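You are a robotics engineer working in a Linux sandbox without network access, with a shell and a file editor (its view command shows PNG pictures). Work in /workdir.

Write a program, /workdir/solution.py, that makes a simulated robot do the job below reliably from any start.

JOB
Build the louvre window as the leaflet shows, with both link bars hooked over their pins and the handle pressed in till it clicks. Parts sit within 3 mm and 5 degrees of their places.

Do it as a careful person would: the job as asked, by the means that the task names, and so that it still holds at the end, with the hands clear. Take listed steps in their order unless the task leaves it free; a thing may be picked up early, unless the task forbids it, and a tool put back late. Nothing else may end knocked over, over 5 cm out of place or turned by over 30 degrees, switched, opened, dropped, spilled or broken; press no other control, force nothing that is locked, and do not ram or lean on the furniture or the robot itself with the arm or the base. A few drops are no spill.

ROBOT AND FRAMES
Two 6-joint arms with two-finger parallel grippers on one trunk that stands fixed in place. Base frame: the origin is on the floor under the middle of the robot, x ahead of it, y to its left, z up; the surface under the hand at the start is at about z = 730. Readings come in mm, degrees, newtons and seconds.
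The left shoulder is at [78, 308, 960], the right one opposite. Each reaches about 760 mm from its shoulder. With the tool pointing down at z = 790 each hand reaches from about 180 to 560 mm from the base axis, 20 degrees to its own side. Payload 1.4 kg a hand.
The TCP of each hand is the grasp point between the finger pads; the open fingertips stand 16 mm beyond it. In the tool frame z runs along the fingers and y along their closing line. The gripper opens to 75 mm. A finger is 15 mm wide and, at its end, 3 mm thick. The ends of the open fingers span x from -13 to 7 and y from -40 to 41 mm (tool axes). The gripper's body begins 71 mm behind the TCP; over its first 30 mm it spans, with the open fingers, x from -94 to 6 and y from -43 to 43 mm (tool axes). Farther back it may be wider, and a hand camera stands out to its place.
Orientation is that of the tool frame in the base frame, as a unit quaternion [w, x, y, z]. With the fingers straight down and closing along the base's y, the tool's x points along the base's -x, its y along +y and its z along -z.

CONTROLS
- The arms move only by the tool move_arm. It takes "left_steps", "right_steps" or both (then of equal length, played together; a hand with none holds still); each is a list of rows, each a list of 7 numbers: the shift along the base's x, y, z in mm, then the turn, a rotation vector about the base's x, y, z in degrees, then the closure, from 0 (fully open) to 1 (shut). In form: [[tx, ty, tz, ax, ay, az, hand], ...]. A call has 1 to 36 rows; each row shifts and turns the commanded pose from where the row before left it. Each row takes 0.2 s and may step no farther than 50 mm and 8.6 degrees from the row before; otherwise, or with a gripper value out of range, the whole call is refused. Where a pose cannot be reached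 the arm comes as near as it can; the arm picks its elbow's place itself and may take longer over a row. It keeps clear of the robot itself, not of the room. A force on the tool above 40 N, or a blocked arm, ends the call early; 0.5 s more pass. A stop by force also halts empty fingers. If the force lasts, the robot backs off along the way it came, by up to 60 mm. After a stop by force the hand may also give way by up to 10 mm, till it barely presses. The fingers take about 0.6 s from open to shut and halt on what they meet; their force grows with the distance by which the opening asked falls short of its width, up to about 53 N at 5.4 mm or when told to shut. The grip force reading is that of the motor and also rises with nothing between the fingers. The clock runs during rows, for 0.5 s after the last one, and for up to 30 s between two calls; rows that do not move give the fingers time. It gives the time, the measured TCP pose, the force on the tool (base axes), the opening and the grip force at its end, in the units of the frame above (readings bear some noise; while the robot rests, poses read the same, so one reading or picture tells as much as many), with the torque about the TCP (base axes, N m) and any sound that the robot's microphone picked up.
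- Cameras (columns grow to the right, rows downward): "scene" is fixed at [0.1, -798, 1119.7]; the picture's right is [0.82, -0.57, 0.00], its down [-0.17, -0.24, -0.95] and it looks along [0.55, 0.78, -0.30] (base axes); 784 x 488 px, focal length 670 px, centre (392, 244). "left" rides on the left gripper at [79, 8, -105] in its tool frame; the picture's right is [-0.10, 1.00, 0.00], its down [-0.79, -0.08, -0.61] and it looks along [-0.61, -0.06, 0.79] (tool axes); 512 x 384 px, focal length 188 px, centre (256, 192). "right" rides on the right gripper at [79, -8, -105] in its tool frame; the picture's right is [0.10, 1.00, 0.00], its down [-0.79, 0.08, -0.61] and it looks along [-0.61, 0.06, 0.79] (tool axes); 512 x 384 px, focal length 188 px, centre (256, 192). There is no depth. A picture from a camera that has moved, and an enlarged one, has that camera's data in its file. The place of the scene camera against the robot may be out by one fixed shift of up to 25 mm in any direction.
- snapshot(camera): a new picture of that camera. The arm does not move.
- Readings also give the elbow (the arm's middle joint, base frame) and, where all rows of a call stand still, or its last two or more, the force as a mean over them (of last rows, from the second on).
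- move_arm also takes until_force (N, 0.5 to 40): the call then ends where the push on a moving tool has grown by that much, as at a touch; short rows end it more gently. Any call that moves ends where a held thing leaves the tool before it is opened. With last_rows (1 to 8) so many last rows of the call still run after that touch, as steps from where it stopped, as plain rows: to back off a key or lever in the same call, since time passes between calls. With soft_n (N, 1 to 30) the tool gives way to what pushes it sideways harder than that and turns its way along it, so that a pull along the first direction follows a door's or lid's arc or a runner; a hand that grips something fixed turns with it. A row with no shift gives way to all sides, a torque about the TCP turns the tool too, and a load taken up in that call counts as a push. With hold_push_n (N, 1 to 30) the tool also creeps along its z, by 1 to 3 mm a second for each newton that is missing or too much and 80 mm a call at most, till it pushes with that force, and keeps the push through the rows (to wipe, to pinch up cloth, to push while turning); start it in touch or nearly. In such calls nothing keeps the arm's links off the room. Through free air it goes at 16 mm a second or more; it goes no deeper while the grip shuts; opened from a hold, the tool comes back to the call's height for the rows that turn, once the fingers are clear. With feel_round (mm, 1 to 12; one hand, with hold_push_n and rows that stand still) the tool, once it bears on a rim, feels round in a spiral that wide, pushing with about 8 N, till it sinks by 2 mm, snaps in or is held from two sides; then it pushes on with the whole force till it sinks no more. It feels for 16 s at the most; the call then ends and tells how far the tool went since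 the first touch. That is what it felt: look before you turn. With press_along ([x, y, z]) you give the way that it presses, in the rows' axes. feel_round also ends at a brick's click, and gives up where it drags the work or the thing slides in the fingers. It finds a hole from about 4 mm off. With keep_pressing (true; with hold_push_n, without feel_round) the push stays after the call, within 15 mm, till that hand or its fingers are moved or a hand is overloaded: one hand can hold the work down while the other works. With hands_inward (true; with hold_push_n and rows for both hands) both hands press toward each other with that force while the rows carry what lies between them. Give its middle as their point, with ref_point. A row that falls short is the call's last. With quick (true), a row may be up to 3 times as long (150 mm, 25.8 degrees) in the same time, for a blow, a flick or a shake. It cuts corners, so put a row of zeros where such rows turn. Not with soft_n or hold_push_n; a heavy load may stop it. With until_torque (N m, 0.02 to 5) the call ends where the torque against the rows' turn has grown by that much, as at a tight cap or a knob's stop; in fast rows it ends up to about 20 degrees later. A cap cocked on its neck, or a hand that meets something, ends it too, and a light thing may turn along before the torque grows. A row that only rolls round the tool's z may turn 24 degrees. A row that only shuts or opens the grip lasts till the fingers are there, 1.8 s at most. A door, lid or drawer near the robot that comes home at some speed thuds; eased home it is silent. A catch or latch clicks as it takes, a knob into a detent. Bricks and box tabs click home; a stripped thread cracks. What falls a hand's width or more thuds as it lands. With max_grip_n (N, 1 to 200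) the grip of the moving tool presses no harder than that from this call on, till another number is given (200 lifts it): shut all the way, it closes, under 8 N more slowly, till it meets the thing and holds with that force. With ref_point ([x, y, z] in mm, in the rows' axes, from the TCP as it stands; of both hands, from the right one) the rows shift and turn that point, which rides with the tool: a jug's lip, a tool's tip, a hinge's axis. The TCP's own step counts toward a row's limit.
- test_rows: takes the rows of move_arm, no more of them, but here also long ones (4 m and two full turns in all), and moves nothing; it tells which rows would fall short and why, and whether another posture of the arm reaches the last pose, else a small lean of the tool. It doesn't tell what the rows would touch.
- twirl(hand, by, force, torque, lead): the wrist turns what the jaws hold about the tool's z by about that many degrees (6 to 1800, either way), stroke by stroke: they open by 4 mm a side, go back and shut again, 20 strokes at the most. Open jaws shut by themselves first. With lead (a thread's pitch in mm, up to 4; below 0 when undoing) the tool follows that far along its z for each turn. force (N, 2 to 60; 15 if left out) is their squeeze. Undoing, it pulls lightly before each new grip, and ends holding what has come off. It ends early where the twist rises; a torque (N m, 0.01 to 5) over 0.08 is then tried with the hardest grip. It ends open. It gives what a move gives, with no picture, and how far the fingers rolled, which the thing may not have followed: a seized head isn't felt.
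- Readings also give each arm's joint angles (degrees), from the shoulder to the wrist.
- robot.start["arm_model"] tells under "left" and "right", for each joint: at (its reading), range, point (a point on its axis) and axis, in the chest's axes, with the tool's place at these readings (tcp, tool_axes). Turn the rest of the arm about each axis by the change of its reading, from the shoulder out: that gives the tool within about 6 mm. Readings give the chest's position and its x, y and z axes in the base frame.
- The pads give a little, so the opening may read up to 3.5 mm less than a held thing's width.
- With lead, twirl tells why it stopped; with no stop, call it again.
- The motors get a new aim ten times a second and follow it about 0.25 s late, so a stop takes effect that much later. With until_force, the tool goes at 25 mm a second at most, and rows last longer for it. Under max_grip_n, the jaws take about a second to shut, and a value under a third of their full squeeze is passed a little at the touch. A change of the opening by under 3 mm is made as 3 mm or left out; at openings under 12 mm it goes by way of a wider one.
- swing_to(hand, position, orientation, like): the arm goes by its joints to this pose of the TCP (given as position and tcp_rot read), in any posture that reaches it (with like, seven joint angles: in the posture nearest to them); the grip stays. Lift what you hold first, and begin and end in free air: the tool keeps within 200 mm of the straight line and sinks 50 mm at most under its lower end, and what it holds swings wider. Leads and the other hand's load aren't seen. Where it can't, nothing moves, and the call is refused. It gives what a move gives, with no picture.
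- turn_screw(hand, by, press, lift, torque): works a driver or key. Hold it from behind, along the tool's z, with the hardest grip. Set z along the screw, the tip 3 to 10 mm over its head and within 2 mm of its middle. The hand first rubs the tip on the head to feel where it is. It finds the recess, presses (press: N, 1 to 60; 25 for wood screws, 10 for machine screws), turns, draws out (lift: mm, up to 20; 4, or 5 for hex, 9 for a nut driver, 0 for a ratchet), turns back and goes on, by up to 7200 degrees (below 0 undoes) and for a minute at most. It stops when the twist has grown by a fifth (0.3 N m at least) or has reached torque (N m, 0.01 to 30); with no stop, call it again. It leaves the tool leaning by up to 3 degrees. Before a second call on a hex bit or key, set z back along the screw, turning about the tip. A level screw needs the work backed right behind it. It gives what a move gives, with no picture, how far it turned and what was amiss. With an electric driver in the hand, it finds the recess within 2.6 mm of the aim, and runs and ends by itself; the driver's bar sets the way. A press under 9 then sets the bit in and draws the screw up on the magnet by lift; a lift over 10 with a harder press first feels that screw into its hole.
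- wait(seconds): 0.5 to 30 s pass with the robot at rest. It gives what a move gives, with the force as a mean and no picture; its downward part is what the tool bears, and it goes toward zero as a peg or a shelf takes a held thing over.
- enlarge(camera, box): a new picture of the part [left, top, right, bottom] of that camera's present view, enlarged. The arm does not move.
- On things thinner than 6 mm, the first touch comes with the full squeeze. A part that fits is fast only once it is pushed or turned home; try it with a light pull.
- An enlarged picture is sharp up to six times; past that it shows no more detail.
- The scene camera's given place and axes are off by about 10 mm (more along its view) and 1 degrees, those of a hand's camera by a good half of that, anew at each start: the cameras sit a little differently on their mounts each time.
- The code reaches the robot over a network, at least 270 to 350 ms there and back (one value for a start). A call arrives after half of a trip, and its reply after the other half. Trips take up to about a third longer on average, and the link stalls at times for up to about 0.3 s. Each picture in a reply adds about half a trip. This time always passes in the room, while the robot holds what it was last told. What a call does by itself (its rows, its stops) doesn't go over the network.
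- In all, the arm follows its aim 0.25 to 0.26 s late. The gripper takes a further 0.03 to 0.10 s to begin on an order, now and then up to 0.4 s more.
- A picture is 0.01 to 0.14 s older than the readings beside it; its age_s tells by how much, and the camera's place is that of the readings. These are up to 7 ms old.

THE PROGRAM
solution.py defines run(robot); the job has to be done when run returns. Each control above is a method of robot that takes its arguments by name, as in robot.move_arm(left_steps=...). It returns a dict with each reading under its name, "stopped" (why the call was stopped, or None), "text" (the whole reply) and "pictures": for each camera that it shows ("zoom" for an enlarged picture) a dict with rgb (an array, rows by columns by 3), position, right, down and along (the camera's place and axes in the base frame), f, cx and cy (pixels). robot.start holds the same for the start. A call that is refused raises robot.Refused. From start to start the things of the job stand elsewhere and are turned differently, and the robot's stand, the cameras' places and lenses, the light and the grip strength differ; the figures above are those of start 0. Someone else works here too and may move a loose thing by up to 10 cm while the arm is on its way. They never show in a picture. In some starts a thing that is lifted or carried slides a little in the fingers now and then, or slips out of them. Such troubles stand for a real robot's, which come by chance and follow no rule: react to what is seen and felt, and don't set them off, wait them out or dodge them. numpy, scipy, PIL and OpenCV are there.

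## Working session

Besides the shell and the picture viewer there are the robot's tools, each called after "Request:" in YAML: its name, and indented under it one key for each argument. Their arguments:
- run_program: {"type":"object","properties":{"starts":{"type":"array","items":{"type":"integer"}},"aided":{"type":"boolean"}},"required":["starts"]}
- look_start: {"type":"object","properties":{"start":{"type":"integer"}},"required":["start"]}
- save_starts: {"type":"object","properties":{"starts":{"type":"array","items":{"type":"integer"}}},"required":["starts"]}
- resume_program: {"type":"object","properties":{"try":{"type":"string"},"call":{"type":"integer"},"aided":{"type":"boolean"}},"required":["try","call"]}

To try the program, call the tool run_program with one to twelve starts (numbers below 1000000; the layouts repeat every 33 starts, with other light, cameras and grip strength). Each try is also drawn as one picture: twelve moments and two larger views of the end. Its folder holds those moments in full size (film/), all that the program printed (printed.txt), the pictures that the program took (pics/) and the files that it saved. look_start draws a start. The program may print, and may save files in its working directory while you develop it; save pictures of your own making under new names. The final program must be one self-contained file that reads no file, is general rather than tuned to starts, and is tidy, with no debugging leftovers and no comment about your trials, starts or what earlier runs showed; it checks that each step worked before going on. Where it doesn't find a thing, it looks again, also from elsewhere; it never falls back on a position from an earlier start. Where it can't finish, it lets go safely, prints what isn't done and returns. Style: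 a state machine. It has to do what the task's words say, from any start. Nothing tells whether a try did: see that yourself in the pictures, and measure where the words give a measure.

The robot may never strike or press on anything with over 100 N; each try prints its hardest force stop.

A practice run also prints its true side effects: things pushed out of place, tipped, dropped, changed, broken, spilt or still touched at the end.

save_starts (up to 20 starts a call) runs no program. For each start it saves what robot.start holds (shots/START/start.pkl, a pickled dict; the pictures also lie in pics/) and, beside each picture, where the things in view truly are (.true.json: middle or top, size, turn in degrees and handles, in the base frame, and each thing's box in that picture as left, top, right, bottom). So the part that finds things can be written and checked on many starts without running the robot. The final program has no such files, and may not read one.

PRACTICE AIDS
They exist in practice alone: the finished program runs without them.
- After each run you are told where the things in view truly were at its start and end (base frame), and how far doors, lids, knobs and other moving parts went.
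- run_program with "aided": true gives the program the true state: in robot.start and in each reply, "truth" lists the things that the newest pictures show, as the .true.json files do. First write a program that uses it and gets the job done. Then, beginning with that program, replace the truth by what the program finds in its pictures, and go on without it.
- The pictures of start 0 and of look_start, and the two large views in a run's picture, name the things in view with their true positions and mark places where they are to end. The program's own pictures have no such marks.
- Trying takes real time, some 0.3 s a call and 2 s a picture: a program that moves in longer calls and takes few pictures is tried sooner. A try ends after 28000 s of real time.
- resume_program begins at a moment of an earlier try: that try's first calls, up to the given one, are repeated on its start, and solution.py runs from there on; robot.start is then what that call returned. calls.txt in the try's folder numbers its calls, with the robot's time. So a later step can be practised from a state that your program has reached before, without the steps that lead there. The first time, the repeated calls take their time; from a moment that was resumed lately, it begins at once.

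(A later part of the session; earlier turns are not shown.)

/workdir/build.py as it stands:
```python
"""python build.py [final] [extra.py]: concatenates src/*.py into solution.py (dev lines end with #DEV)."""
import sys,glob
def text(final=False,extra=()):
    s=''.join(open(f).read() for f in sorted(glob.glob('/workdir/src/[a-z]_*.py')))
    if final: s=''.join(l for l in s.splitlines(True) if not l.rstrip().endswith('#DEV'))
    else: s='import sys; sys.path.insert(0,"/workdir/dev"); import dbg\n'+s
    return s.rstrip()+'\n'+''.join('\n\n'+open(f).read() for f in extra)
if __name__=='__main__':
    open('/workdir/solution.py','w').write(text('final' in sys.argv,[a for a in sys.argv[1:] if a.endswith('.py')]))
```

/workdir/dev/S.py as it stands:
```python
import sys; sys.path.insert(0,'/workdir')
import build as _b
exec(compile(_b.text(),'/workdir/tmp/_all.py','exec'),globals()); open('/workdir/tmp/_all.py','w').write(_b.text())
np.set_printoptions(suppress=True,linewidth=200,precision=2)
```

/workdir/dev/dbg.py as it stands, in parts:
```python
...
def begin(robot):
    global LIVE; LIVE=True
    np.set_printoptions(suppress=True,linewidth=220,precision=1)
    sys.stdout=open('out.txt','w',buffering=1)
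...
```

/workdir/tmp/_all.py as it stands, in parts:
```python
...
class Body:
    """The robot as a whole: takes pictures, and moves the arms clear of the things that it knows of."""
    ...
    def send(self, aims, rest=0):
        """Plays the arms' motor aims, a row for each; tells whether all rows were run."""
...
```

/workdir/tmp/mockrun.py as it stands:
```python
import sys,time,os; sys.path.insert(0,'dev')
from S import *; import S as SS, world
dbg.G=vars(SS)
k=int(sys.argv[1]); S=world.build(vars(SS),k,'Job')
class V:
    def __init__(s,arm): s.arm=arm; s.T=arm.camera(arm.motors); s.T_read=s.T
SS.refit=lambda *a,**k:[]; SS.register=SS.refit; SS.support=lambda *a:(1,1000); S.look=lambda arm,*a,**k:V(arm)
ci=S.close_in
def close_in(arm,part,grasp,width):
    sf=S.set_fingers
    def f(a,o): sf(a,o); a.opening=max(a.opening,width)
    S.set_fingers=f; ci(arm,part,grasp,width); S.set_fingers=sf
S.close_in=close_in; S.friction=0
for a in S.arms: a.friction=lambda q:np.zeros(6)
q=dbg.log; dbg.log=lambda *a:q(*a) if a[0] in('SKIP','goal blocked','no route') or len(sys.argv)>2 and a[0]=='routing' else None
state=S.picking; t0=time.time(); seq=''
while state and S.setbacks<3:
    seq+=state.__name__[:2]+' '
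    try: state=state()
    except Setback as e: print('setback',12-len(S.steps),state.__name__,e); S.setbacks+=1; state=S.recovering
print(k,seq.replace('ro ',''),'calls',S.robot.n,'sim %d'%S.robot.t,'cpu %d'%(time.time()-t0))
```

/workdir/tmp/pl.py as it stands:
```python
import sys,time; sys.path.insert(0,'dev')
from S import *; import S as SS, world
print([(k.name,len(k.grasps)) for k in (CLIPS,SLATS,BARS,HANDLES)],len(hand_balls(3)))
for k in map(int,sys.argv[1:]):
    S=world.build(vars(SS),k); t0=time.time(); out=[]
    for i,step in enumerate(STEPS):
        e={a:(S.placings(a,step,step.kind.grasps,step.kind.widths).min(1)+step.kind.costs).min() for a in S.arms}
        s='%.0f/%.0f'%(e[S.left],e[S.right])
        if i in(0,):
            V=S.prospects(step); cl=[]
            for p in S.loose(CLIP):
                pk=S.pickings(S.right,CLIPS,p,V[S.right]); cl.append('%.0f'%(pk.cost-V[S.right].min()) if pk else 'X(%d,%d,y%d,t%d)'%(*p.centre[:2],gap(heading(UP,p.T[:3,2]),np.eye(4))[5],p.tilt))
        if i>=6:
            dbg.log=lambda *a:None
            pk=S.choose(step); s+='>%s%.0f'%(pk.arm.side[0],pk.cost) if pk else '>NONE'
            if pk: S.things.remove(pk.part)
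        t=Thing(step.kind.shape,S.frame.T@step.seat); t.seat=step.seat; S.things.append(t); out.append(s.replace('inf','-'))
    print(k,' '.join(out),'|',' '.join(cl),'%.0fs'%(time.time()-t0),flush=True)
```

```bash
cd /workdir; sed -n '/STATE picking/,$p' runs/019_start36/out.txt | grep -v "   move" | cut -c1-210 | head -150
```

```text
[ 174] STATE picking call 36 step 0
[ 179] picks [('left', array([ 276., -130.,  738.]), 266), ('right', array([ 276., -130.,  738.]), 131), ('right', array([ 483., -403.,  738.]), 132), ('left', array([ 542., -181.,  753.]), 287), ('right', arra
[ 212] FIT 1 pick 0.83 365 [ 0.7  1.6 -0.9  0.4  0.8  0. ] | err [-1.1 -0.  -0.9]
[ 223] closed right short 2.2 width 32.9 32.5 [-1.9 -0.2 -0.2 -0.2  0.1 -0.1]
[ 226] STATE routing call 44 step 0
[ 226] routing right inf
[ 226] STATE passing call 44 step 0
[ 240] FIT 2 handover 0.73 154 [-0.4  1.5  2.8 -4.   0.9  4.6] | err [-0.8  0.9  2.6]
[ 249] closed left short -0.3 width 11.2 12.0 [ 0.3  0.7 -0.2  0.3  0.  -0.1]
[ 255] STATE routing call 51 step 0
[ 255] routing left 1.9864539466096849
[ 255] STATE seating call 51 step 0
[ 255] goal blocked right [ 24.9 -75.9] 30.0
[ 278] FIT 3 frame left 0.81 782 [ 0.8  0.  -2.9 -0.5  0.6 -0.3] 
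[ 282] FIT 4 frame right 0.76 446 [-7.5 -2.2  2.9  0.  -0.   0. ] 
[ 282] FIT 5 held 0.64 374 [ 0.4 -2.4 -6.   1.6 -0.4 -0.5] | in frame [-99.   83.8 100.6] true [-98.5  83.6 106. ] tilt 1 yaw 179.0
[ 301] FIT 6 frame left 0.86 630 [ 1.2  2.1 -0.  -0.1  0.4  0. ] 
[ 304] FIT 7 frame right 0.78 390 [-6.2 -3.4  3.8  0.6 -0.3  0.2] 
[ 305] FIT 8 held 0.61 349 [-0.  -0.4 -0.9  0.2 -0.1 -0. ] | in frame [-106.5   89.5   79.1] true [-106.    88.6   85. ] tilt 1 yaw -180.0
[ 305] miss [1.  1.7 1. ] [ 0.8 -1.5 -0.9]
[ 311] entered [ 0.5 -0.8 13.5] [-2.  -0.3  0.6]
[ 316] lowered [-0.4 -0.4 -1.4] [ 1.9 -1.2  0.7]
[ 324] pressed False [ 0.6 -0.1 -5.2] [-5.6  1.   0.2]
[ 331] FIT 9 frame left 0.87 517 [-0.7 -1.9 -0.7  0.4 -0.1 -0. ] 
[ 333] FIT 10 frame right 0.80 311 [-4.8 -5.   3.9  0.2 -0.4  0.7] 
[ 333] FIT 11 seated 0.68 466 [ 0.1 -0.1  0.2 -0.7  0.9 -0.5] | in frame [-106.7   88.1   49.2] true [-106.    88.6   50. ] tilt 1 yaw -180.0
[ 333] STATE picking call 70 step 1
[ 336] picks [('right', array([ 483., -403.,  738.]), 130), ('left', array([ 542., -181.,  753.]), 242), ('right', array([ 542., -181.,  753.]), 139), ('right', array([ 558., -234.,  761.]), 163), ('right', arr
[ 348] FIT 12 pick 0.68 302 [ 0.7 -0.4 -0.1 -3.   0.2 -1. ] | err [-0.1 -0.6  0.4]
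[ 357] closed right short 0.4 width 33.1 32.5 [-0.5 -0.7  0.  -0.2 -0.1  0.3]
[ 360] STATE routing call 77 step 1
[ 360] routing right inf
[ 360] STATE passing call 77 step 1
[ 383] FIT 13 handover 0.50 114 [-0.6 -1.1  1.9 -1.  -1.3  5. ] | err [-2.6  0.4  2.4]
[ 395] closed left short 0.1 width 11.3 12.0 [ 0.1 -0.4 -1.   0.2 -0.2 -0.4]
[ 403] STATE routing call 86 step 1
[ 403] routing left 3.701333276056849
[ 403] STATE seating call 86 step 1
[ 403] goal blocked right [ 25.6 -46.2] 30.0
[ 428] FIT 14 frame left 0.71 1400 [ 1.3 -1.1 -1.5  0.1  0.2  0.1] 
[ 433] FIT 15 frame right 0.79 768 [ 0.1 -0.6  1.5  0.1  0.1  0.2] 
[ 434] FIT 16 held 0.78 392 [ 0.   0.7  0.   0.5 -0.  -0.5] | in frame [-100.5   -0.1  107. ] true [-100.7    0.3  107. ] tilt 1 yaw -180.0
[ 454] FIT 17 frame left 0.72 1115 [ 0.7 -0.1 -0.6 -0.2  0.1 -0.1] 
[ 458] FIT 18 frame right 0.85 674 [-1.3 -0.5  1.8  0.2 -0.1  0.2] 
[ 458] FIT 19 held 0.80 397 [-0.1  0.1 -0.   0.2  0.1  0.1] | in frame [-106.2    1.1   79.6] true [-105.7    0.9   80. ] tilt 0 yaw -179.0
[ 458] miss [0.5 1.3 0.4] [ 0.4 -1.1 -0.4]
[ 465] entered [-0.4  0.3 15.1] [-0.7 -1.4  0.8]
[ 468] lowered [-0.   0.4  1.4] [-1.1 -0.5  1. ]
[ 478] pressed False [-1.   0.7 -0.4] [-1.  -0.5  1.4]
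[ 484] FIT 20 frame left 0.87 643 [-0.1 -0.5 -0.   0.2  0.   0.1] 
[ 487] FIT 21 frame right 0.80 490 [-1.5 -0.5  1.8  0.4 -0.1  0.4] 
[ 488] FIT 22 seated 0.76 459 [-0.1  0.2 -0.6  0.1  0.2  0.4] | in frame [-106.9   -0.    48.4] true [-106.8    0.    50. ] tilt 0 yaw -180.0
[ 488] STATE picking call 105 step 2
[ 491] picks [('left', array([ 542., -181.,  753.]), 207), ('right', array([ 542., -181.,  753.]), 138), ('right', array([ 558., -234.,  761.]), 163), ('right', array([ 549., -324.,  738.]), 198)]
[ 508] FIT 23 pick 0.55 93 [-0.6  1.5 -3.1  1.4  2.3  2.8] | err [-2.1  1.  -2.1]
[ 516] closed right short 0.4 width 11.4 12.0 [-3.1 -5.2 -2.1 -0.2  0.4 -0.4]
[ 521] STATE routing call 113 step 2
[ 521] routing right inf
[ 521] STATE passing call 113 step 2
[ 555] FIT 24 handover 0.37 69 [  1.3   6.3 -13.1  -1.1   3.5   0.8] | err [  0.8   5.9 -17.3]
[ 566] closed left short 0.9 width 11.3 12.0 [-0.9  0.4  0.1  0.1  0.3  0.1]
[ 573] STATE routing call 121 step 2
[ 573] routing left 4.036343307213923
[ 573] STATE seating call 121 step 2
[ 597] FIT 25 frame left 0.78 608 [ 0.  -0.4 -1.3  0.4 -0.2  0.4] 
[ 601] FIT 26 frame right 0.74 984 [ 2.  -0.5  2.7  0.   0.1  0.5] 
[ 602] FIT 27 held 0.73 400 [ 0.5 -3.1  3.1  2.8 -0.1 -0.2] | in frame [-99.4 -86.1 110.1] true [-100.2  -85.4  110. ] tilt 3 yaw 179.0
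[ 621] FIT 28 frame left 0.82 485 [-1.   0.3  0.6 -0.4 -0.3 -0.2] 
[ 625] FIT 29 frame right 0.68 591 [-1.  -1.1  9.  -0.1  0.6  0.1] 
[ 626] FIT 30 held 0.79 447 [-0.  -1.2  0.1 -0.1  0.1 -0.1] | in frame [-104.7  -89.    78.6] true [-106.5  -87.7   78. ] tilt 1 yaw 179.0
[ 626] miss [1.3 1.4 1.5] [-1.   1.  -1.4]
[ 633] entered [-1.1  0.5 14.7] [-0.3  0.8  1.5]
[ 637] lowered [-1.1 -0.3  1.4] [ 1.  -0.6  3.7]
[ 647] pressed False [-2.9  0.2  1.5] [ 0.8 -0.4  1.2]
[ 653] FIT 31 frame left 0.77 433 [ 1.4 -0.7  0.5  0.6  0.3  0.2] 
[ 656] FIT 32 frame right 0.66 524 [-0.4 -1.3  4.6  0.3  0.1  0.2] 
[ 657] FIT 33 seated 0.76 536 [ 0.3 -0.8  1.6  0.1 -0.2  0.6] | in frame [-105.9  -87.8   50.6] true [-107.5  -87.6   50. ] tilt 1 yaw -180.0
[ 657] STATE picking call 140 step 3
[ 658] picks [('right', array([ 558., -234.,  761.]), 232), ('right', array([ 549., -324.,  738.]), 243)]
[ 679] FIT 34 pick 0.86 274 [ 1.8 -1.4  1.   0.9  0.6  0.3] | err [ 0.4 -1.7  1.1]
[ 688] closed right short 1.3 width 32.0 32.5 [ 0.7  1.2 -1.   0.1  0.1 -0.2]
[ 692] STATE routing call 148 step 3
[ 692] routing right inf
[ 692] STATE passing call 148 step 3
[ 722] FIT 35 handover 0.79 292 [-1.8 -2.7 -1.8 -1.5  3.   0.4] | err [-3.4 -0.2  1.3]
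[ 732] closed left short 0.4 width 11.2 12.0 [-0.6  0.9 -0.3  0.1  0.1 -0.1]
[ 737] STATE routing call 157 step 3
[ 737] routing left 50.327224831388115
[ 737] STATE seating call 157 step 3
[ 737] goal blocked right [ 13.3 -39.2] 30.0
[ 765] FIT 36 frame left 0.80 699 [-2.8  4.3  2.5  1.2  0.3  0.3] 
[ 767] FIT 37 frame right 0.78 618 [-3.3  0.5  0.8  0.3 -0.2  0.2] 
[ 768] FIT 38 held 0.80 478 [ 0.8 -7.6 -2.1 -3.8 -0.4  0.5] | in frame [103.9  83.9 105.5] true [105.1  84.8 106. ] tilt 3 yaw 0.0
[ 778] FIT 39 frame left 0.83 645 [-1.9  1.6 -0.  -0.2 -0.3  0.2] 
[ 781] FIT 40 frame right 0.82 511 [-3.4 -2.2  0.2 -0.7 -0.6 -0.1] 
[ 782] FIT 41 held 0.75 562 [ 0.3 -1.9 -0.4  0.4 -0.1  0.1] | in frame [106.   87.5  80. ] true [107.6  88.5  80. ] tilt 0 yaw 0.0
[ 782] miss [0.5 1.1 0.2] [ 0.2 -0.5 -0. ]
[ 789] entered [-2.3 -0.5 15.2] [-1.2 -0.7  0.4]
[ 792] lowered [-0.5 -2.4  0.7] [0.8 0.2 0.7]
[ 800]    HEARD 170 stopped in row 9 (left hand): the arm was blocked; the commanded pose is now the measured one
[ 800] CUT stopped in row 9 (left hand): the arm was blocked; the commanded pose is now the measured one []
setback: an arm was stopped on its way
[ 800] STATE recovering call 170 step 3
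[ 800] STATE routing call 170 step 3
[ 800] routing left 48.37089078990372
[ 800] STATE seating call 170 step 3
[ 809] FIT 42 frame left 0.84 661 [ 6.5 -2.5  2.1 -0.2  0.1  1.6] 
[ 812] FIT 43 frame right 0.77 527 [  1.  -11.8  -6.   -0.9  -2.    1.4] 
[ 812] FIT 44 held 0.70 450 [-0.1  1.5 -2.3 -1.2 -0.3  0.2] | in frame [99.4 91.1 94.3] true [101.5  93.5  96. ] tilt 2 yaw 1.0
[ 831] FIT 45 frame left 0.86 669 [-1.1 -1.6 -1.9  0.1  0.1 -0.2] 
[ 834] FIT 46 frame right 0.76 465 [-4.1 -2.  -4.8 -0.8 -1.  -0. ] 
[ 835] FIT 47 held 0.75 487 [ 0.2 -1.3  1.9  0.7 -0.1  0. ] | in frame [106.8  85.4  78.9] true [108.1  87.9  80. ] tilt 1 yaw -1.0
[ 835] miss [1.9 2.8 1.4] [ 1.1 -2.6 -1.1]
[ 848] FIT 48 frame left 0.86 669 [ 0.7  2.1  0.  -0.1  0.   0.2] 
[ 851] FIT 49 frame right 0.77 503 [-4.4 -1.6 -3.2 -0.8 -1.2  0.2] 
[ 851] FIT 50 held 0.75 495 [ 0.  -0.  -1.3 -0.   0.  -0.1] | in frame [104.6  89.8  80.2] true [105.4  92.2  82. ] tilt 0 yaw -1.0
[ 851] miss [1.1 1.9 0.2] [-1.1  1.8  0.2]
[ 857] entered [-0.6 -1.8 11.9] [0.2 0.4 0.9]
[ 861] lowered [-0.9 -1.7 -2.4] [1.1 0.5 0.8]
[ 868]    HEARD 189 stopped in row 9 (left hand): the arm was blocked; the commanded pose is now the measured one
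[ 868] CUT stopped in row 9 (left hand): the arm was blocked; the commanded pose is now the measured one []
setback: an arm was stopped on its way
[ 868] STATE recovering call 189 step 3
[ 868] STATE routing call 189 step 3
[ 868] routing left 46.45408066109655
[ 868] STATE seating call 189 step 3
[ 876] FIT 51 frame left 0.84 659 [ 4.7 -1.5  1.8 -0.1 -0.   1.9] 
[ 880] FIT 52 frame right 0.85 682 [  5.4 -11.4  -3.6  -0.5  -1.2   1.7] 
[ 881] FIT 53 held 0.75 497 [-0.1  0.4  0.   0.1 -0.  -0.1] | in frame [97.1 91.6 95.4] true [98. 93. 97.] tilt 3 yaw 1.0
[ 901] FIT 54 frame left 0.86 682 [-0.7 -1.2 -1.5  0.   0.1 -0.2] 
[ 904] FIT 55 frame right 0.84 624 [-2.7 -2.6 -3.2 -0.5 -0.6  0. ] 
[ 904] FIT 56 held 0.71 466 [ 0.1 -0.6  1.  -0.  -0.1  0.1] | in frame [107.2  87.1  81.2] true [107.8  89.5  82. ] tilt 0 yaw -1.0
[ 904] miss [1.6 0.9 1.2] [ 1.5 -0.9  1.2]
[ 910] entered [-0.7 -2.5 12.4] [-6.5  2.   0.4]
[ 914] lowered [-1.3 -2.  -1. ] [-4.5  2.3  1. ]
[ 926] pressed False [ 1.1 -3.9 -1.5] [-0.6  0.6  3.3]
[ 933] FIT 57 frame left 0.88 574 [-0.9  0.8 -0.1 -0.2 -0.  -0.1] 
[ 935] FIT 58 frame right 0.81 514 [-2.5 -2.2 -3.4 -0.6 -1.1  0.2] 
[ 936] FIT 59 seated 0.73 436 [-2.7  0.2 -0.  -0.9 -0.3  0.4] | in frame [106.4  85.3  49. ] true [106.7  87.5  50. ] tilt 1 yaw 0.0
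[ 936] STATE picking call 207 step 4
[ 937] picks [('right', array([ 549., -324.,  738.]), 219)]
[ 948] FIT 60 pick 0.84 241 [-0.2 -0.8  0.4 -1.2  0.1 -0.1] | err [-1.2 -0.9  0.4]
[ 959] closed right short 0.4 width 31.7 32.5 [ 2.  -0.6  0.8  0.3 -0.6 -0.3]
[ 962] STATE routing call 215 step 4
[ 962] routing right inf
[ 962] STATE passing call 215 step 4
[ 993] FIT 61 handover 0.71 197 [ 0.8 -0.   1.7 -0.5 -0.9  0.4] | err [-0.1 -0.9 -0.6]
[1008] closed left short 0.9 width 11.2 12.0 [-0.4 -0.3  0.4  0.1  0.1 -0.2]
[1015] STATE routing call 225 step 4
[1015] routing left 20.752809788147033
```

View /workdir/runs/019_start36/film.png

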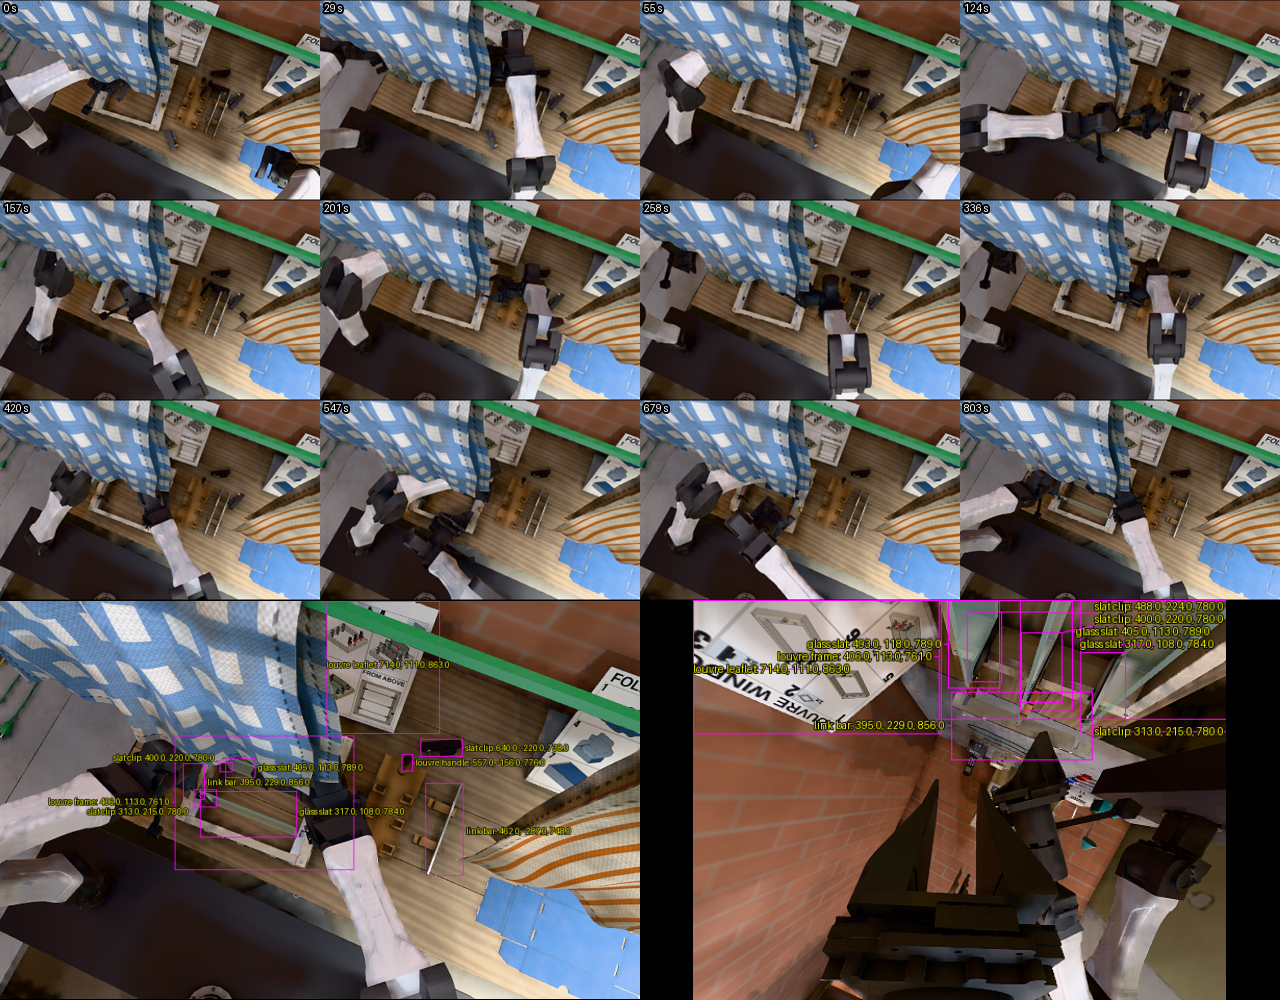

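```bash
cd /workdir; sed -n '/call 225 step 4/,$p' runs/019_start36/out.txt | grep -v "   move\|STATE ro\|goal blo\|STATE rec" | sed 's/\[ */[/g; s/  */ /g' | cut -c1-170 | grep -v "frame left\|frame right" | sed -n '12,110p'; echo; sed -n '/STATE picking/,$p' runs/019_start57/out.txt | grep -v "   move\|STATE ro\|goal blo\|STATE rec" | sed 's/\[ */[/g; s/  */ /g' | cut -c1-170 | head -32
```

```text
[1114] miss [0.6 1.8 1.5] [-0.1 1.7 1.3]
[1123] entered [-1.1 0.1 25.9] [-0.4 0. 7.7]
setback: the clip does not go in
[1126] routing left 20.036536372551925
[1126] STATE seating call 250 step 4
[1137] FIT 76 held 0.76 425 [-0. 1. -0.4 0.3 -0. 0. ] | in frame [106.3 1.2 108.5] true [105.3 2.5 108. ] tilt 0 yaw -1.0
[1163] FIT 79 held 0.72 393 [-0.1 1. 1.4 -0.5 0. -0. ] | in frame [102. -1.3 77. ] true [101.1 -1.3 77. ] tilt 1 yaw 0.0
[1163] miss [4.2 1.9 3.2] [-3.8 -1.3 -3. ]
[1184] FIT 82 held 0.72 387 [-0. 0.9 0.4 -0.2 0. 0. ] | in frame [104.8 -0.7 79.5] true [104.1 -1.4 80. ] tilt 0 yaw 0.0
[1184] miss [1.1 0.8 0.6] [-0.9 -0.7 -0.5]
[1191] entered [0.2 -0.3 15.3] [0. -0.7 1.4]
[1195] lowered [0.5 -0.6 0.4] [-0.6 0.8 2.7]
[1207] pressed False [0.5 -0.3 0.3] [1.3 -0.7 3.8]
[1217] FIT 85 seated 0.77 474 [-0.3 -0.8 0.2 -0.5 0.7 -0. ] | in frame [107.6 -0.3 49.2] true [107.1 -0.6 50. ] tilt 0 yaw 0.0
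[1217] STATE picking call 274 step 5
[1218] picks []
[1218] SKIP a clip in the jamb with the bush
[1218] STATE picking call 274 step 6
[1222] picks [('left', array([461., 292., 785.]), 14), ('left', array([461., 402., 785.]), 14), ('left', array([462., 348., 786.]), 14)]
[1236] FIT 86 pick 0.91 470 [-0.3 -1.4 0.4 -1.8 -0.1 0. ] | err [-0.8 0.7 -0.2]
[1242] closed left short 1.1 width 4.7 5 [-1.7 2.2 0.2 0.1 0.2 0.2]
[1245] routing left 13.24478894994134
[1245] STATE seating call 280 step 6
[1263] FIT 89 held 0.85 679 [-0.1 0.3 1.6 0.6 -0. -0.2] | in frame [1.8 87.4 162.4] true [2.6 87. 163. ] tilt 1 yaw 0.0
[1284] FIT 92 held 0.91 737 [0.1 0.6 0.7 -0.1 -0.1 -0.1] | in frame [-0.1 85.6 149.3] true [0.5 85.1 150. ] tilt 1 yaw -1.0
[1284] miss [0.4 4. 0.7] [-0.1 -2.4 0.3]
[1304] FIT 95 held 0.89 709 [0. -0.1 -0.1 0. 0. 0. ] | in frame [-0.7 88.3 151.3] true [-0.4 88.1 152. ] tilt 0 yaw 0.0
[1304] miss [1. 0.6 2.7] [-0.7 0.3 2.3]
[1319] FIT 98 held 0.81 648 [-0.1 0.2 -0.5 0.3 0. -0.1] | in frame [-2.1 86.7 150.7] true [-1.5 86.2 152. ] tilt 1 yaw 0.0
[1319] miss [2.4 2.2 2.4] [-2.1 -1.3 1.7]
[1326] entered [1. -0.8 76.6] [4.5 -1.4 -2.5]
[1331] lowered [0.4 -1.2 2.4] [0.5 0.6 -1.4]
[1340] pressed False [0. -1.6 0.5] [-2.4 1. -2.1]
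[1349] FIT 101 seated 0.69 698 [0.1 0.4 -0.7 -1.1 -0.8 0. ] | in frame [-0.4 88.1 56.8] true [-0.4 87.1 59. ] tilt 0 yaw 0.0
[1349] STATE picking call 311 step 7
[1351] picks [('left', array([461., 402., 785.]), 5), ('left', array([462., 348., 786.]), 5)]
[1358] FIT 102 pick 0.99 540 [-0. -0.6 1. -1.4 -0.9 0.2] | err [-0.4 2. 0.7]
[1368] closed left short 1.3 width 4.7 5 [0.8 -0.5 1.1 -0.1 -0.6 -0.3]
[1371] routing left 3.647334818923224
[1371] STATE seating call 320 step 7
[1389] FIT 105 held 0.87 831 [-0. 2.1 0.4 1.1 -0.2 -0.2] | in frame [-1.8 0.6 162.1] true [-0.9 1.1 163. ] tilt 1 yaw 0.0
[1410] FIT 108 held 0.81 683 [-0.1 -1.4 0. -0. 0.3 0. ] | in frame [4. 1.7 148.7] true [3.1 1.8 149. ] tilt 0 yaw 0.0
[1410] miss [4.3 1.9 0.8] [4. 1.7 -0.3]
[1429] FIT 111 held 0.84 791 [0. 0.5 -0.3 0. -0.1 -0. ] | in frame [0.8 3.3 149.3] true [1.2 3.9 150. ] tilt 1 yaw 0.0
[1429] miss [1. 4.5 0.7] [0.8 3.3 0.3]
[1451] FIT 114 held 0.85 722 [-0. 0.6 -0.1 -0. 0. -0. ] | in frame [-0.8 -0.5 147.5] true [-1. 0.1 148. ] tilt 0 yaw 0.0
[1451] miss [0.9 0.8 1.7] [-0.8 -0.5 -1.5]
[1459] entered [0.1 0.1 76.1] [0. -1. -1.1]
[1465] lowered [0.8 -1.1 2.1] [2.1 -1.5 -2. ]
[1477] pressed False [-0.6 -1.4 1.1] [-0.5 2. -2.5]
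[1489] FIT 117 seated 0.87 920 [-0.5 0.3 0.7 0. 0.3 0.1] | in frame [-0.3 -0.5 58.2] true [-1.1 -0.9 59. ] tilt 0 yaw 0.0
[1489] STATE picking call 350 step 8
[1490] picks [('left', array([461., 402., 785.]), 3)]
[1498] FIT 118 pick 0.97 531 [-0.1 -1.4 2.6 -1.9 -0.3 -0.3] | err [-1.2 1. 1.6]
[1505] closed left short -0.9 width 4.7 5 [0. 1.4 -1.7 0.5 0.1 0.2]
[1509] routing left 1.2411284699753078
[1509] STATE seating call 356 step 8
[1530] FIT 121 held 0.77 715 [0.1 -0.3 0.8 0.9 -0.1 -0.1] | in frame [-0.8 -85.9 167.5] true [-3.4 -84.9 167. ] tilt 1 yaw 0.0
[1552] FIT 124 held 0.80 663 [-0.1 -0.1 0. -0.1 0.1 0. ] | in frame [0.7 -88.8 150.5] true [-1.6 -88. 150. ] tilt 0 yaw -1.0
[1552] miss [0.8 1.7 1.6] [0.7 -0.8 1.5]
[1560] entered [0.5 1. 75.2] [0.5 -0.6 -1.5]
[1566] lowered [0.6 -0.3 2.2] [-0.8 0.8 -0.8]
[1574] pressed False [0.6 -0.1 1.2] [0.9 -1. -2.8]
[1584] FIT 127 seated 0.86 1066 [-1. -1.1 -3.4 2.5 -0.2 -0.4] | in frame [1. -89.1 54.1] true [0.3 -89.1 54. ] tilt 2 yaw -1.0
[1584] STATE picking call 375 step 9
[1585] picks [('right', array([459., -288., 749.]), 170), ('right', array([459., -249., 750.]), 170)]
[1593] FIT 128 pick 0.64 151 [0.6 -2.5 2.1 2.9 2.8 -0.1] | err [-2.2 -4.3 3.7]
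[1601] closed right short -0.0 width 3.4 4 [-0. 1.5 -0.3 0.5 0.4 0.3]
[1604] routing right inf
[1604] STATE passing call 382 step 9
[1627] FIT 129 handover 0.32 98 [3.7 -4.7 3.7 3.8 0.2 6.3] | err [1.7 -7.7 6. ]
[1639] closed left short 0.6 width 3.6 4 [-0.6 -0.2 -0.2 -0.2 0. 0.3]
[1644] routing left 34.170300166526985
[1644] STATE seating call 391 step 9
[1679] FIT 132 held 0.48 374 [2.8 0.1 -4.6 -0. 4.1 -0. ] | in frame [-114. 2.3 116.4] true [-114.3 -3. 118. ] tilt 3 yaw 179.0
setback: the frame is not where it was
[1697] routing left 44.39186538323537
[1697] STATE seating call 401 step 9
setback: the frame is not where it was
[1706] routing left 44.39186538323537
[1706] STATE seating call 403 step 9
setback: the frame is not where it was
[1714] routing left 44.39186538323537
[1714] STATE seating call 405 step 9
setback: the frame is not where it was

[180] STATE picking call 38 step 0
[188] picks [('right', array([222., -264., 737.]), 379), ('right', array([552., -369., 740.]), 135), ('left', array([417., -137., 752.]), 247), ('right', array([417., -13
[244] tumbled [415.9 -137.4 754.2] 0.95 0.86 1229 [-1. 0. -0.]
[244] tumbled [359.7 -160.5 783.3] 0.75 0.72 804 [0. 0. -1.]
[244] STATE picking call 44 step 0
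[250] picks [('right', array([222., -264., 737.]), 379), ('right', array([552., -369., 740.]), 135), ('left', array([257., -141., 737.]), 252), ('right', array([257., -14
[268] FIT 1 pick 0.53 134 [1.7 0.8 1.5 -0.7 1.2 -0.7] | err [-0.6 -2.7 3.9]
[276] closed right short 0.4 width 29.4 32.5 [1. 1.9 0.4 0.5 -0.4 0.3]
[280] routing right inf
[280] STATE passing call 51 step 0
[307] FIT 2 handover 0.38 104 [1.7 1.6 -0. 2.4 -3.4 6.2] | err [0.5 -6.4 -3.1]
[318] closed left short 0.5 width 10.8 12.0 [0.1 0.3 -1.5 -0.2 0.4 0.1]
[324] routing left 14.685665057987432
[324] STATE seating call 59 step 0
[358] FIT 3 frame left 0.74 1441 [0.7 1. -1.4 0.2 0.2 0.1] 
[362] FIT 4 frame right 0.62 393 [-5.4 -1.8 7.6 0.1 0.2 0.1] 
[363] FIT 5 held 0.49 324 [-0.3 4.4 6. 0.4 0.3 0.4] | in frame [-107.8 87.3 112.5] true [-109. 87. 112.] tilt 179 yaw -180.0
[373] FIT 6 frame left 0.73 1206 [0.7 -2.3 1.3 0.1 -0.1 -0.3] 
[376] FIT 7 frame right 0.69 373 [-7.1 -2.5 7.9 -0. -0.1 0.1] 
[377] FIT 8 held 0.51 342 [0. 0.1 -1.8 -1.8 -0.1 0.1] | in frame [-103.9 88.4 79.7] true [-104. 88. 81.] tilt 179 yaw 179.0
[377] miss [3.1 0.6 0.8] [-1.8 -0.4 -0.3]
[392] FIT 9 frame left 0.71 1156 [0.7 1.1 0.1 -0.1 -0. 0.1] 
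[395] FIT 10 frame right 0.70 381 [-6.5 -2.5 7.9 -0.1 0.1 0.4] 
[396] FIT 11 held 0.50 331 [-0.1 -0.2 0.5 -0. 0. -0. ] | in frame [-106. 89.6 80.5] true [-107. 89. 81.] tilt 179 yaw -180.0
[396] miss [0.2 1.8 0.6] [0.2 -1.6 0.5]
[403] entered [0.3 -2.6 30.3] [0.7 0.3 12.5]
setback: the clip does not go in
[406] routing left 13.094471464177133
[406] STATE seating call 75 step 0
[413] FIT 12 frame left 0.72 1356 [-1. 0. -1.3 0. 0.1 0.1] 
[417] FIT 13 frame right 0.68 430 [-6.8 -2.3 7.8 0.2 0.4 0.7] 
[418] FIT 14 held 0.52 384 [-0.2 -0.1 -4.7 1. 0. -0.1] | in frame [-108.9 76. 93.5] true [-110. 76. 99.] tilt 177 yaw -180.0
```

```bash
cd /workdir; sed -n '/FIT 105 held/,/FIT 117/p' runs/019_start36/out.txt | sed 's/\[ */[/g; s/  */ /g' | cut -c1-190;  sed -n '/FIT 76 held/,/FIT 82/p' runs/019_start36/out.txt | sed 's/\[ */[/g; s/  */ /g' | cut -c1-190
```

```text
[1389] FIT 105 held 0.87 831 [-0. 2.1 0.4 1.1 -0.2 -0.2] | in frame [-1.8 0.6 162.1] true [-0.9 1.1 163. ] tilt 1 yaw 0.0
[1394] move left 2 to [405.9 112.3 921. ] err [0.4 -0.1 -5. ] dq [0.1 0.4 0.6 -0.8 0.2 0.2] F [3.8 -1.6 -0.7] w 4.7 
[1396] move left 2 to [405.9 112.3 918. ] err [-1.3 2.1 -0.3] dq [-0.3 0.1 -0.1 0.7 -0.4 -0.7] F [1.1 -1.3 -1.8] w 4.7 
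[1398] move left 2 to [405.9 112.3 918. ] err [0.9 -0.6 2.5] dq [0.1 -0.4 -0. -0.2 0.3 0.3] F [2.1 0.9 -1.6] w 4.7 
[1400] move left 2 to [405.9 112.3 918. ] err [-1.1 1.7 0. ] dq [-0.1 -0.1 0.2 0.2 0. -0.1] F [0.7 -0.8 -2. ] w 4.7 
[1403] move left 2 to [405.9 112.3 918. ] err [1.9 -2.8 -1.5] dq [0.1 0.4 -0.4 -0.4 -0.1 0.2] F [2.3 -1.4 -2.7] w 4.7 
[1405] FIT 106 frame left 0.71 1663 [-0.3 0.4 1.3 0.1 -0.1 -0. ] 
[1410] FIT 107 frame right 0.54 789 [2.6 3. 6.1 0. 0.4 -0.2] 
[1410] FIT 108 held 0.81 683 [-0.1 -1.4 0. -0. 0.3 0. ] | in frame [4. 1.7 148.7] true [3.1 1.8 149. ] tilt 0 yaw 0.0
[1410] miss [4.3 1.9 0.8] [4. 1.7 -0.3]
[1415] move left 2 to [405.9 113.3 916.8] err [-0.9 0.9 2.2] dq [-0. -0.4 0.1 0.3 0. 0.1] F [5.1 -4.3 -2.5] w 4.7 
[1417] move left 2 to [405.9 113.3 916.8] err [-0.1 1.4 -0.8] dq [-0.1 -0. 0.3 -0. 0.1 -0.4] F [-0.1 -0.2 -2.2] w 4.7 
[1419] move left 2 to [405.9 113.3 916.8] err [-3.3 0.3 -0.7] dq [0.1 0.1 0.1 0.6 -0.2 0.3] F [-2.4 1.6 -2.6] w 4.7 
[1422] move left 2 to [405.9 113.3 916.8] err [4.4 0.3 0.9] dq [-0.3 0.1 -0.3 -0.5 0.3 -0.2] F [2.4 -1.6 -2.2] w 4.7 
[1425] FIT 109 frame left 0.68 1642 [-1.2 -1.4 -0.3 0. 0. -0.2] 
[1429] FIT 110 frame right 0.61 1076 [-1.5 3.1 0.8 -0. -0.7 -0.3] 
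[1429] FIT 111 held 0.84 791 [0. 0.5 -0.3 0. -0.1 -0. ] | in frame [0.8 3.3 149.3] true [1.2 3.9 150. ] tilt 1 yaw 0.0
[1429] miss [1. 4.5 0.7] [0.8 3.3 0.3]
[1435] move left 2 to [407.5 114.1 917.4] err [-2.1 0.8 -0.1] dq [0. -0.2 0.3 0.1 -0.1 0.3] F [-0.9 -0.1 -2.1] w 4.7 
[1437] move left 2 to [407.5 114.1 917.4] err [0.7 -0.2 -2. ] dq [0. 0.3 -0. -0.2 0. -0.3] F [1.8 -1.3 -1.3] w 4.7 
[1440] move left 2 to [407.5 114.1 917.4] err [-1.2 -0. 1.6] dq [0.1 -0.1 -0.1 0.4 0.1 0.4] F [2.1 -1.3 -2.6] w 4.7 
[1442] move left 2 to [407.5 114.1 917.4] err [-1. 0.4 -2.1] dq [0. -0.1 0.6 -0.4 0. -0.1] F [1. -1. -1.5] w 4.7 
[1445] FIT 112 frame left 0.70 1692 [0.3 -0.5 0.7 0. -0.1 -0. ] 
[1451] FIT 113 frame right 0.71 920 [0.5 3.2 1.5 -0. -0.6 -0.1] 
[1451] FIT 114 held 0.85 722 [-0. 0.6 -0.1 -0. 0. -0. ] | in frame [-0.8 -0.5 147.5] true [-1. 0.1 148. ] tilt 0 yaw 0.0
[1451] miss [0.9 0.8 1.7] [-0.8 -0.5 -1.5]
[1459] move left 5 to [407. 113.8 899.8] err [0.3 -0.1 1.6] dq [-0.1 0.2 -0.6 0.6 -0.2 -0. ] F [0. -1. -1.1] w 4.7 
[1459] entered [0.1 0.1 76.1] [0. -1. -1.1]
[1465] move left 10 to [407.1 113.7 825.3] err [-0.9 -0.9 2.1] dq [0.1 -0. -0.5 0.7 -0.1 0.2] F [2.1 -1.5 -2. ] w 4.7 
[1465] lowered [0.8 -1.1 2.1] [2.1 -1.5 -2. ]
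[1472] move left 7 to [396. 114.7 802.6] err [10.1 -1.9 21.5] dq [-0. -2.5 -1.3 1.2 1.3 0. ] F [3.1 -2.7 9.7] w 4.7 
[1477] pressed False [-0.6 -1.4 1.1] [-0.5 2. -2.5]
[1481] move left 3 to [405.6 114.5 862.3] err [1.3 -0.5 9. ] dq [-0. -0.7 -1.1 1.3 0.1 0. ] F [0.5 -0.3 -1.6] w 14.7 
[1484] FIT 115 frame left 0.61 1400 [1.1 0.6 0. -0.1 0.1 -0.1] 
[1488] FIT 116 frame right 0.68 1140 [0.8 1.2 3.1 0.2 -0.1 0.2] 
[1489] FIT 117 seated 0.87 920 [-0.5 0.3 0.7 0. 0.3 0.1] | in frame [-0.3 -0.5 58.2] true [-1.1 -0.9 59. ] tilt 0 yaw 0.0
[1137] FIT 76 held 0.76 425 [-0. 1. -0.4 0.3 -0. 0. ] | in frame [106.3 1.2 108.5] true [105.3 2.5 108. ] tilt 0 yaw -1.0
[1144] move left 3 to [413.9 21.9 854. ] err [1.2 -0.4 -1.1] dq [-0.2 0.5 -0.5 0.2 -0.5 -0.1] F [-0.7 -0.8 1.6] w 11.2 
[1147] move left 2 to [414.1 19.8 851. ] err [0.4 1.5 -1.2] dq [-0.1 0.1 0.1 -0. 0.3 -0. ] F [-0.1 0. 1.7] w 11.2 
[1150] move left 2 to [414.1 19.8 851. ] err [-0.6 -1.1 2.7] dq [0.2 0. -0.7 0.7 0.2 0.3] F [-2.4 3.3 0. ] w 11.2 
[1153] move left 2 to [414.1 19.8 851. ] err [1.4 0.5 -0. ] dq [-0.2 -0. 0. -0.2 -0. -0.3] F [2.1 -2.1 0.1] w 11.2 
[1155] move left 2 to [414.1 19.8 851. ] err [-4.1 1.3 -2.1] dq [0.2 -0.2 0.8 0. -0.1 -0. ] F [2.7 -1.8 -0.5] w 11.2 
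[1158] FIT 77 frame left 0.68 699 [3.5 -0.2 -1.2 0.6 0.2 0.1] 
[1162] FIT 78 frame right 0.77 698 [5.5 0.2 -1.4 -0.8 -0.7 0.5] 
[1163] FIT 79 held 0.72 393 [-0.1 1. 1.4 -0.5 0. -0. ] | in frame [102. -1.3 77. ] true [101.1 -1.3 77. ] tilt 1 yaw 0.0
[1163] miss [4.2 1.9 3.2] [-3.8 -1.3 -3. ]
[1169] move left 2 to [410.9 17.8 851.9] err [1. 1.1 -1.1] dq [-0.2 0.1 0. -0.1 -0. 0.1] F [-1.2 0.5 -1.5] w 11.2 
[1172] move left 2 to [410.9 17.8 851.9] err [0.2 -0.4 1.6] dq [0.1 -0.1 -0.1 0.2 0.1 -0.3] F [1.5 -0.6 0.7] w 11.2 
[1175] move left 2 to [410.9 17.8 851.9] err [0.2 -0.3 -1.2] dq [-0.1 0.2 -0. -0.2 -0.3 0.2] F [-0.6 -0.4 1.2] w 11.2 
[1178] move left 1 to [410.9 17.8 851.9] err [-1.7 0.6 -1.4] dq [0.2 0.1 0.2 0.1 0.3 0. ] F [1.8 -0.5 -0.1] w 11.2 
[1180] FIT 80 frame left 0.69 705 [0.9 -0.9 0.6 -0. 0. 0. ] 
[1184] FIT 81 frame right 0.77 707 [1.9 1. 0.7 -1.5 -0.9 0.4] 
[1184] FIT 82 held 0.72 387 [-0. 0.9 0.4 -0.2 0. 0. ] | in frame [104.8 -0.7 79.5] true [104.1 -1.4 80. ] tilt 0 yaw 0.0
```

```bash
cd /workdir; cat > probe5.py <<'E'
def run(robot):
    import pickle
    dbg.G=globals(); dbg.begin(robot); S=Body(robot); rng=np.random.default_rng(1); log=[]
    def go(aims,tag,rest=0):
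        S.send({a:np.atleast_2d(x) for a,x in zip(S.arms,aims)},rest)
        log.append((tag,[(a.aim.copy(),a.motors.copy(),a.force.copy()) for a in S.arms]))
    for q in ([5,25,85,62,95,20.],[-5,42,62,45,75,-30.]):
        q=np.array(q); go([np.linspace(a.aim,q,14)[1:] for a in S.arms],'far')
        for k in range(3): go([a.aim for a in S.arms],'zero')
        for k in range(22): go([q+rng.normal(size=6)*.6 for a in S.arms],'rand')
        for s in (1,-1):
            for k in range(8): go([a.aim+s*.25 for a in S.arms],'ramp')
        for k in range(8): go([np.linspace(a.aim,q+rng.normal(size=6)*.6,5)[1:] for a in S.arms],'slow',2)
        for k in range(10):
            go([np.array([q+d*m for m in (2.5,2.5,-1.6,-1.6,1.1,1.1,-.7,-.7,.4,.4,-.2,0)]) for d in [np.array([.5,1,.7,.7,.7,.7])]*2],'dither')
            q=q+rng.normal(size=6)*.4
        for k in range(10):
            d=np.array([1,-1,1,-1,1,1.]); q=q+rng.normal(size=6)*.4
            go([np.array([q+d*m for m in (2,2,1.2,.6,.2,0)])]*2,'oneway')
    pickle.dump(log,open('dyn.pkl','wb'))
E
python build.py probe5.py
```

```text
(no output)
```

Request:
run_program:
  starts: [36,57]

```text
start 36: the program ran to its end; ended at 241 s after 140 calls; force stops 0; side effects: none; picture: runs/020_start36/film.png
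truly, at the start (base frame, mm): louvre frame middle [418.0, 104.0, 761.0], turned -83.0 degrees; glass slat middle [462.0, 400.0, 786.0], turned 0.0 degrees; glass slat middle [462.0, 345.0, 786.0], turned 0.0 degrees; glass slat middle [462.0, 290.0, 786.0], turned 0.0 degrees; slat clip middle [550.0, -324.0, 738.0], turned 72.0 degrees; slat clip middle [484.0, -403.0, 738.0], turned 160.0 degrees; slat clip middle [543.0, -180.0, 752.0], turned -154.0 degrees; slat clip middle [278.0, -128.0, 738.0], turned -48.0 degrees; slat clip middle [640.0, -220.0, 738.0], turned -151.0 degrees; slat clip middle [559.0, -234.0, 761.0], turned 175.0 degrees; link bar middle [462.0, -247.0, 748.0], turned -90.0 degrees; link bar middle [462.0, -287.0, 748.0], turned -90.0 degrees; louvre handle middle [557.0, -156.0, 776.0], turned 90.0 degrees; blue mailer left front ear middle [275.0, -513.0, 731.0], turned to -0.0 degrees (shut 90.0, open 0.0); blue mailer left wall top middle [357.0, -475.0, 731.0], turned to 0.0 degrees (shut 90.0, open 0.0); blue mailer left inner wall middle [357.0, -445.0, 731.0], turned to 0.0 degrees (shut 90.0, open 0.0)
truly, at the end (base frame, mm): louvre frame middle [418.0, 104.0, 761.0], turned -83.0 degrees; glass slat middle [462.0, 400.0, 786.0], turned 0.0 degrees; glass slat middle [462.0, 345.0, 786.0], turned 0.0 degrees; glass slat middle [462.0, 290.0, 786.0], turned 0.0 degrees; slat clip middle [550.0, -324.0, 738.0], turned 72.0 degrees; slat clip middle [484.0, -403.0, 738.0], turned 160.0 degrees; slat clip middle [543.0, -180.0, 752.0], turned -154.0 degrees; slat clip middle [278.0, -128.0, 738.0], turned -48.0 degrees; slat clip middle [640.0, -220.0, 738.0], turned -151.0 degrees; slat clip middle [559.0, -234.0, 761.0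], turned 175.0 degrees; link bar middle [462.0, -247.0, 748.0], turned -90.0 degrees; link bar middle [462.0, -287.0, 748.0], turned -90.0 degrees; louvre handle middle [557.0, -156.0, 776.0], turned 90.0 degrees; louvre leaflet middle [714.0, 111.0, 863.0], turned -87.0 degrees; blue mailer left wall top middle [357.0, -475.0, 731.0], turned to 0.0 degrees (shut 90.0, open 0.0); blue mailer left outer wall middle [357.0, -506.0, 731.0], turned to -0.0 degrees (shut 90.0, open 0.0)
truly, parts that move: blue mailer left front ear turns from 90 (shut) to 0 (open) degrees: -0 at the start, -0 to -0 on the way, -0 at the end; blue mailer left wall top turns from 90 (shut) to 0 (open) degrees: 0 at the start, 0 to 0 on the way, 0 at the end; blue mailer left inner wall turns from 90 (shut) to 0 (open) degrees: 0 at the start, 0 to 0 on the way, 0 at the end; blue mailer left back ear turns from 90 (shut) to 0 (open) degrees: 0 at the start, 0 to 0 on the way, 0 at the end; blue mailer left lid wing turns from 90 (shut) to 0 (open) degrees: 0 at the start, 0 to 0 on the way, 0 at the end; blue mailer left outer wall turns from 90 (shut) to 0 (open) degrees: -0 at the start, -0 to -0 on the way, -0 at the end

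start 57: the program ran to its end; ended at 240 s after 140 calls; force stops 0; side effects: none; picture: runs/020_start57/film.png
truly, at the start (base frame, mm): louvre frame middle [387.0, 75.0, 761.0], turned -90.0 degrees; glass slat middle [412.0, 400.0, 786.0], turned 0.0 degrees; glass slat middle [412.0, 345.0, 786.0], turned 0.0 degrees; glass slat middle [412.0, 290.0, 786.0], turned 0.0 degrees; slat clip middle [555.0, -364.0, 738.0], turned 91.0 degrees; slat clip middle [257.0, -139.0, 738.0], turned -26.0 degrees; slat clip middle [362.0, -157.0, 781.0], turned -50.0 degrees; slat clip middle [217.0, -362.0, 738.0], turned 93.0 degrees; slat clip middle [223.0, -261.0, 738.0], turned 22.0 degrees; slat clip middle [418.0, -134.0, 752.0], turned -89.0 degrees; link bar middle [412.0, -247.0, 748.0], turned -90.0 degrees; link bar middle [412.0, -287.0, 748.0], turned -90.0 degrees; louvre handle middle [504.0, -157.0, 776.0], turned 90.0 degrees; blue mailer left inner wall middle [307.0, -445.0, 731.0], turned to 0.0 degrees (shut 90.0, open 0.0); louvre leaflet middle [663.0, 51.0, 863.0], turned -87.0 degrees; blue mailer left wall top middle [307.0, -476.0, 731.0], turned to 0.0 degrees (shut 90.0, open 0.0)
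truly, at the end (base frame, mm): louvre frame middle [387.0, 75.0, 761.0], turned -90.0 degrees; glass slat middle [412.0, 400.0, 786.0], turned 0.0 degrees; glass slat middle [412.0, 345.0, 786.0], turned 0.0 degrees; glass slat middle [412.0, 290.0, 786.0], turned 0.0 degrees; slat clip middle [555.0, -364.0, 738.0], turned 91.0 degrees; slat clip middle [257.0, -139.0, 738.0], turned -26.0 degrees; slat clip middle [362.0, -157.0, 781.0], turned -50.0 degrees; slat clip middle [217.0, -362.0, 738.0], turned 93.0 degrees; slat clip middle [223.0, -261.0, 738.0], turned 22.0 degrees; slat clip middle [418.0, -134.0, 752.0], turned -89.0 degrees; link bar middle [412.0, -247.0, 748.0], turned -90.0 degrees; link bar middle [412.0, -287.0, 748.0], turned -90.0 degrees; louvre handle middle [504.0, -157.0, 776.0], turned 90.0 degrees; louvre leaflet middle [663.0, 51.0, 863.0], turned -87.0 degrees; blue mailer left lid wing middle [475.0, -525.0, 731.0], turned to 0.0 degrees (shut 90.0, open 0.0); blue mailer left back ear middle [390.0, -513.0, 731.0], turned to 0.0 degrees (shut 90.0, open 0.0)
truly, parts that move: blue mailer left inner wall turns from 90 (shut) to 0 (open) degrees: 0 at the start, 0 to 0 on the way, 0 at the end; blue mailer left wall top turns from 90 (shut) to 0 (open) degrees: 0 at the start, 0 to 0 on the way, 0 at the end; blue mailer left back ear turns from 90 (shut) to 0 (open) degrees: 0 at the start, 0 to 0 on the way, 0 at the end; blue mailer left lid wing turns from 90 (shut) to 0 (open) degrees: 0 at the start, 0 to 0 on the way, 0 at the end
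```

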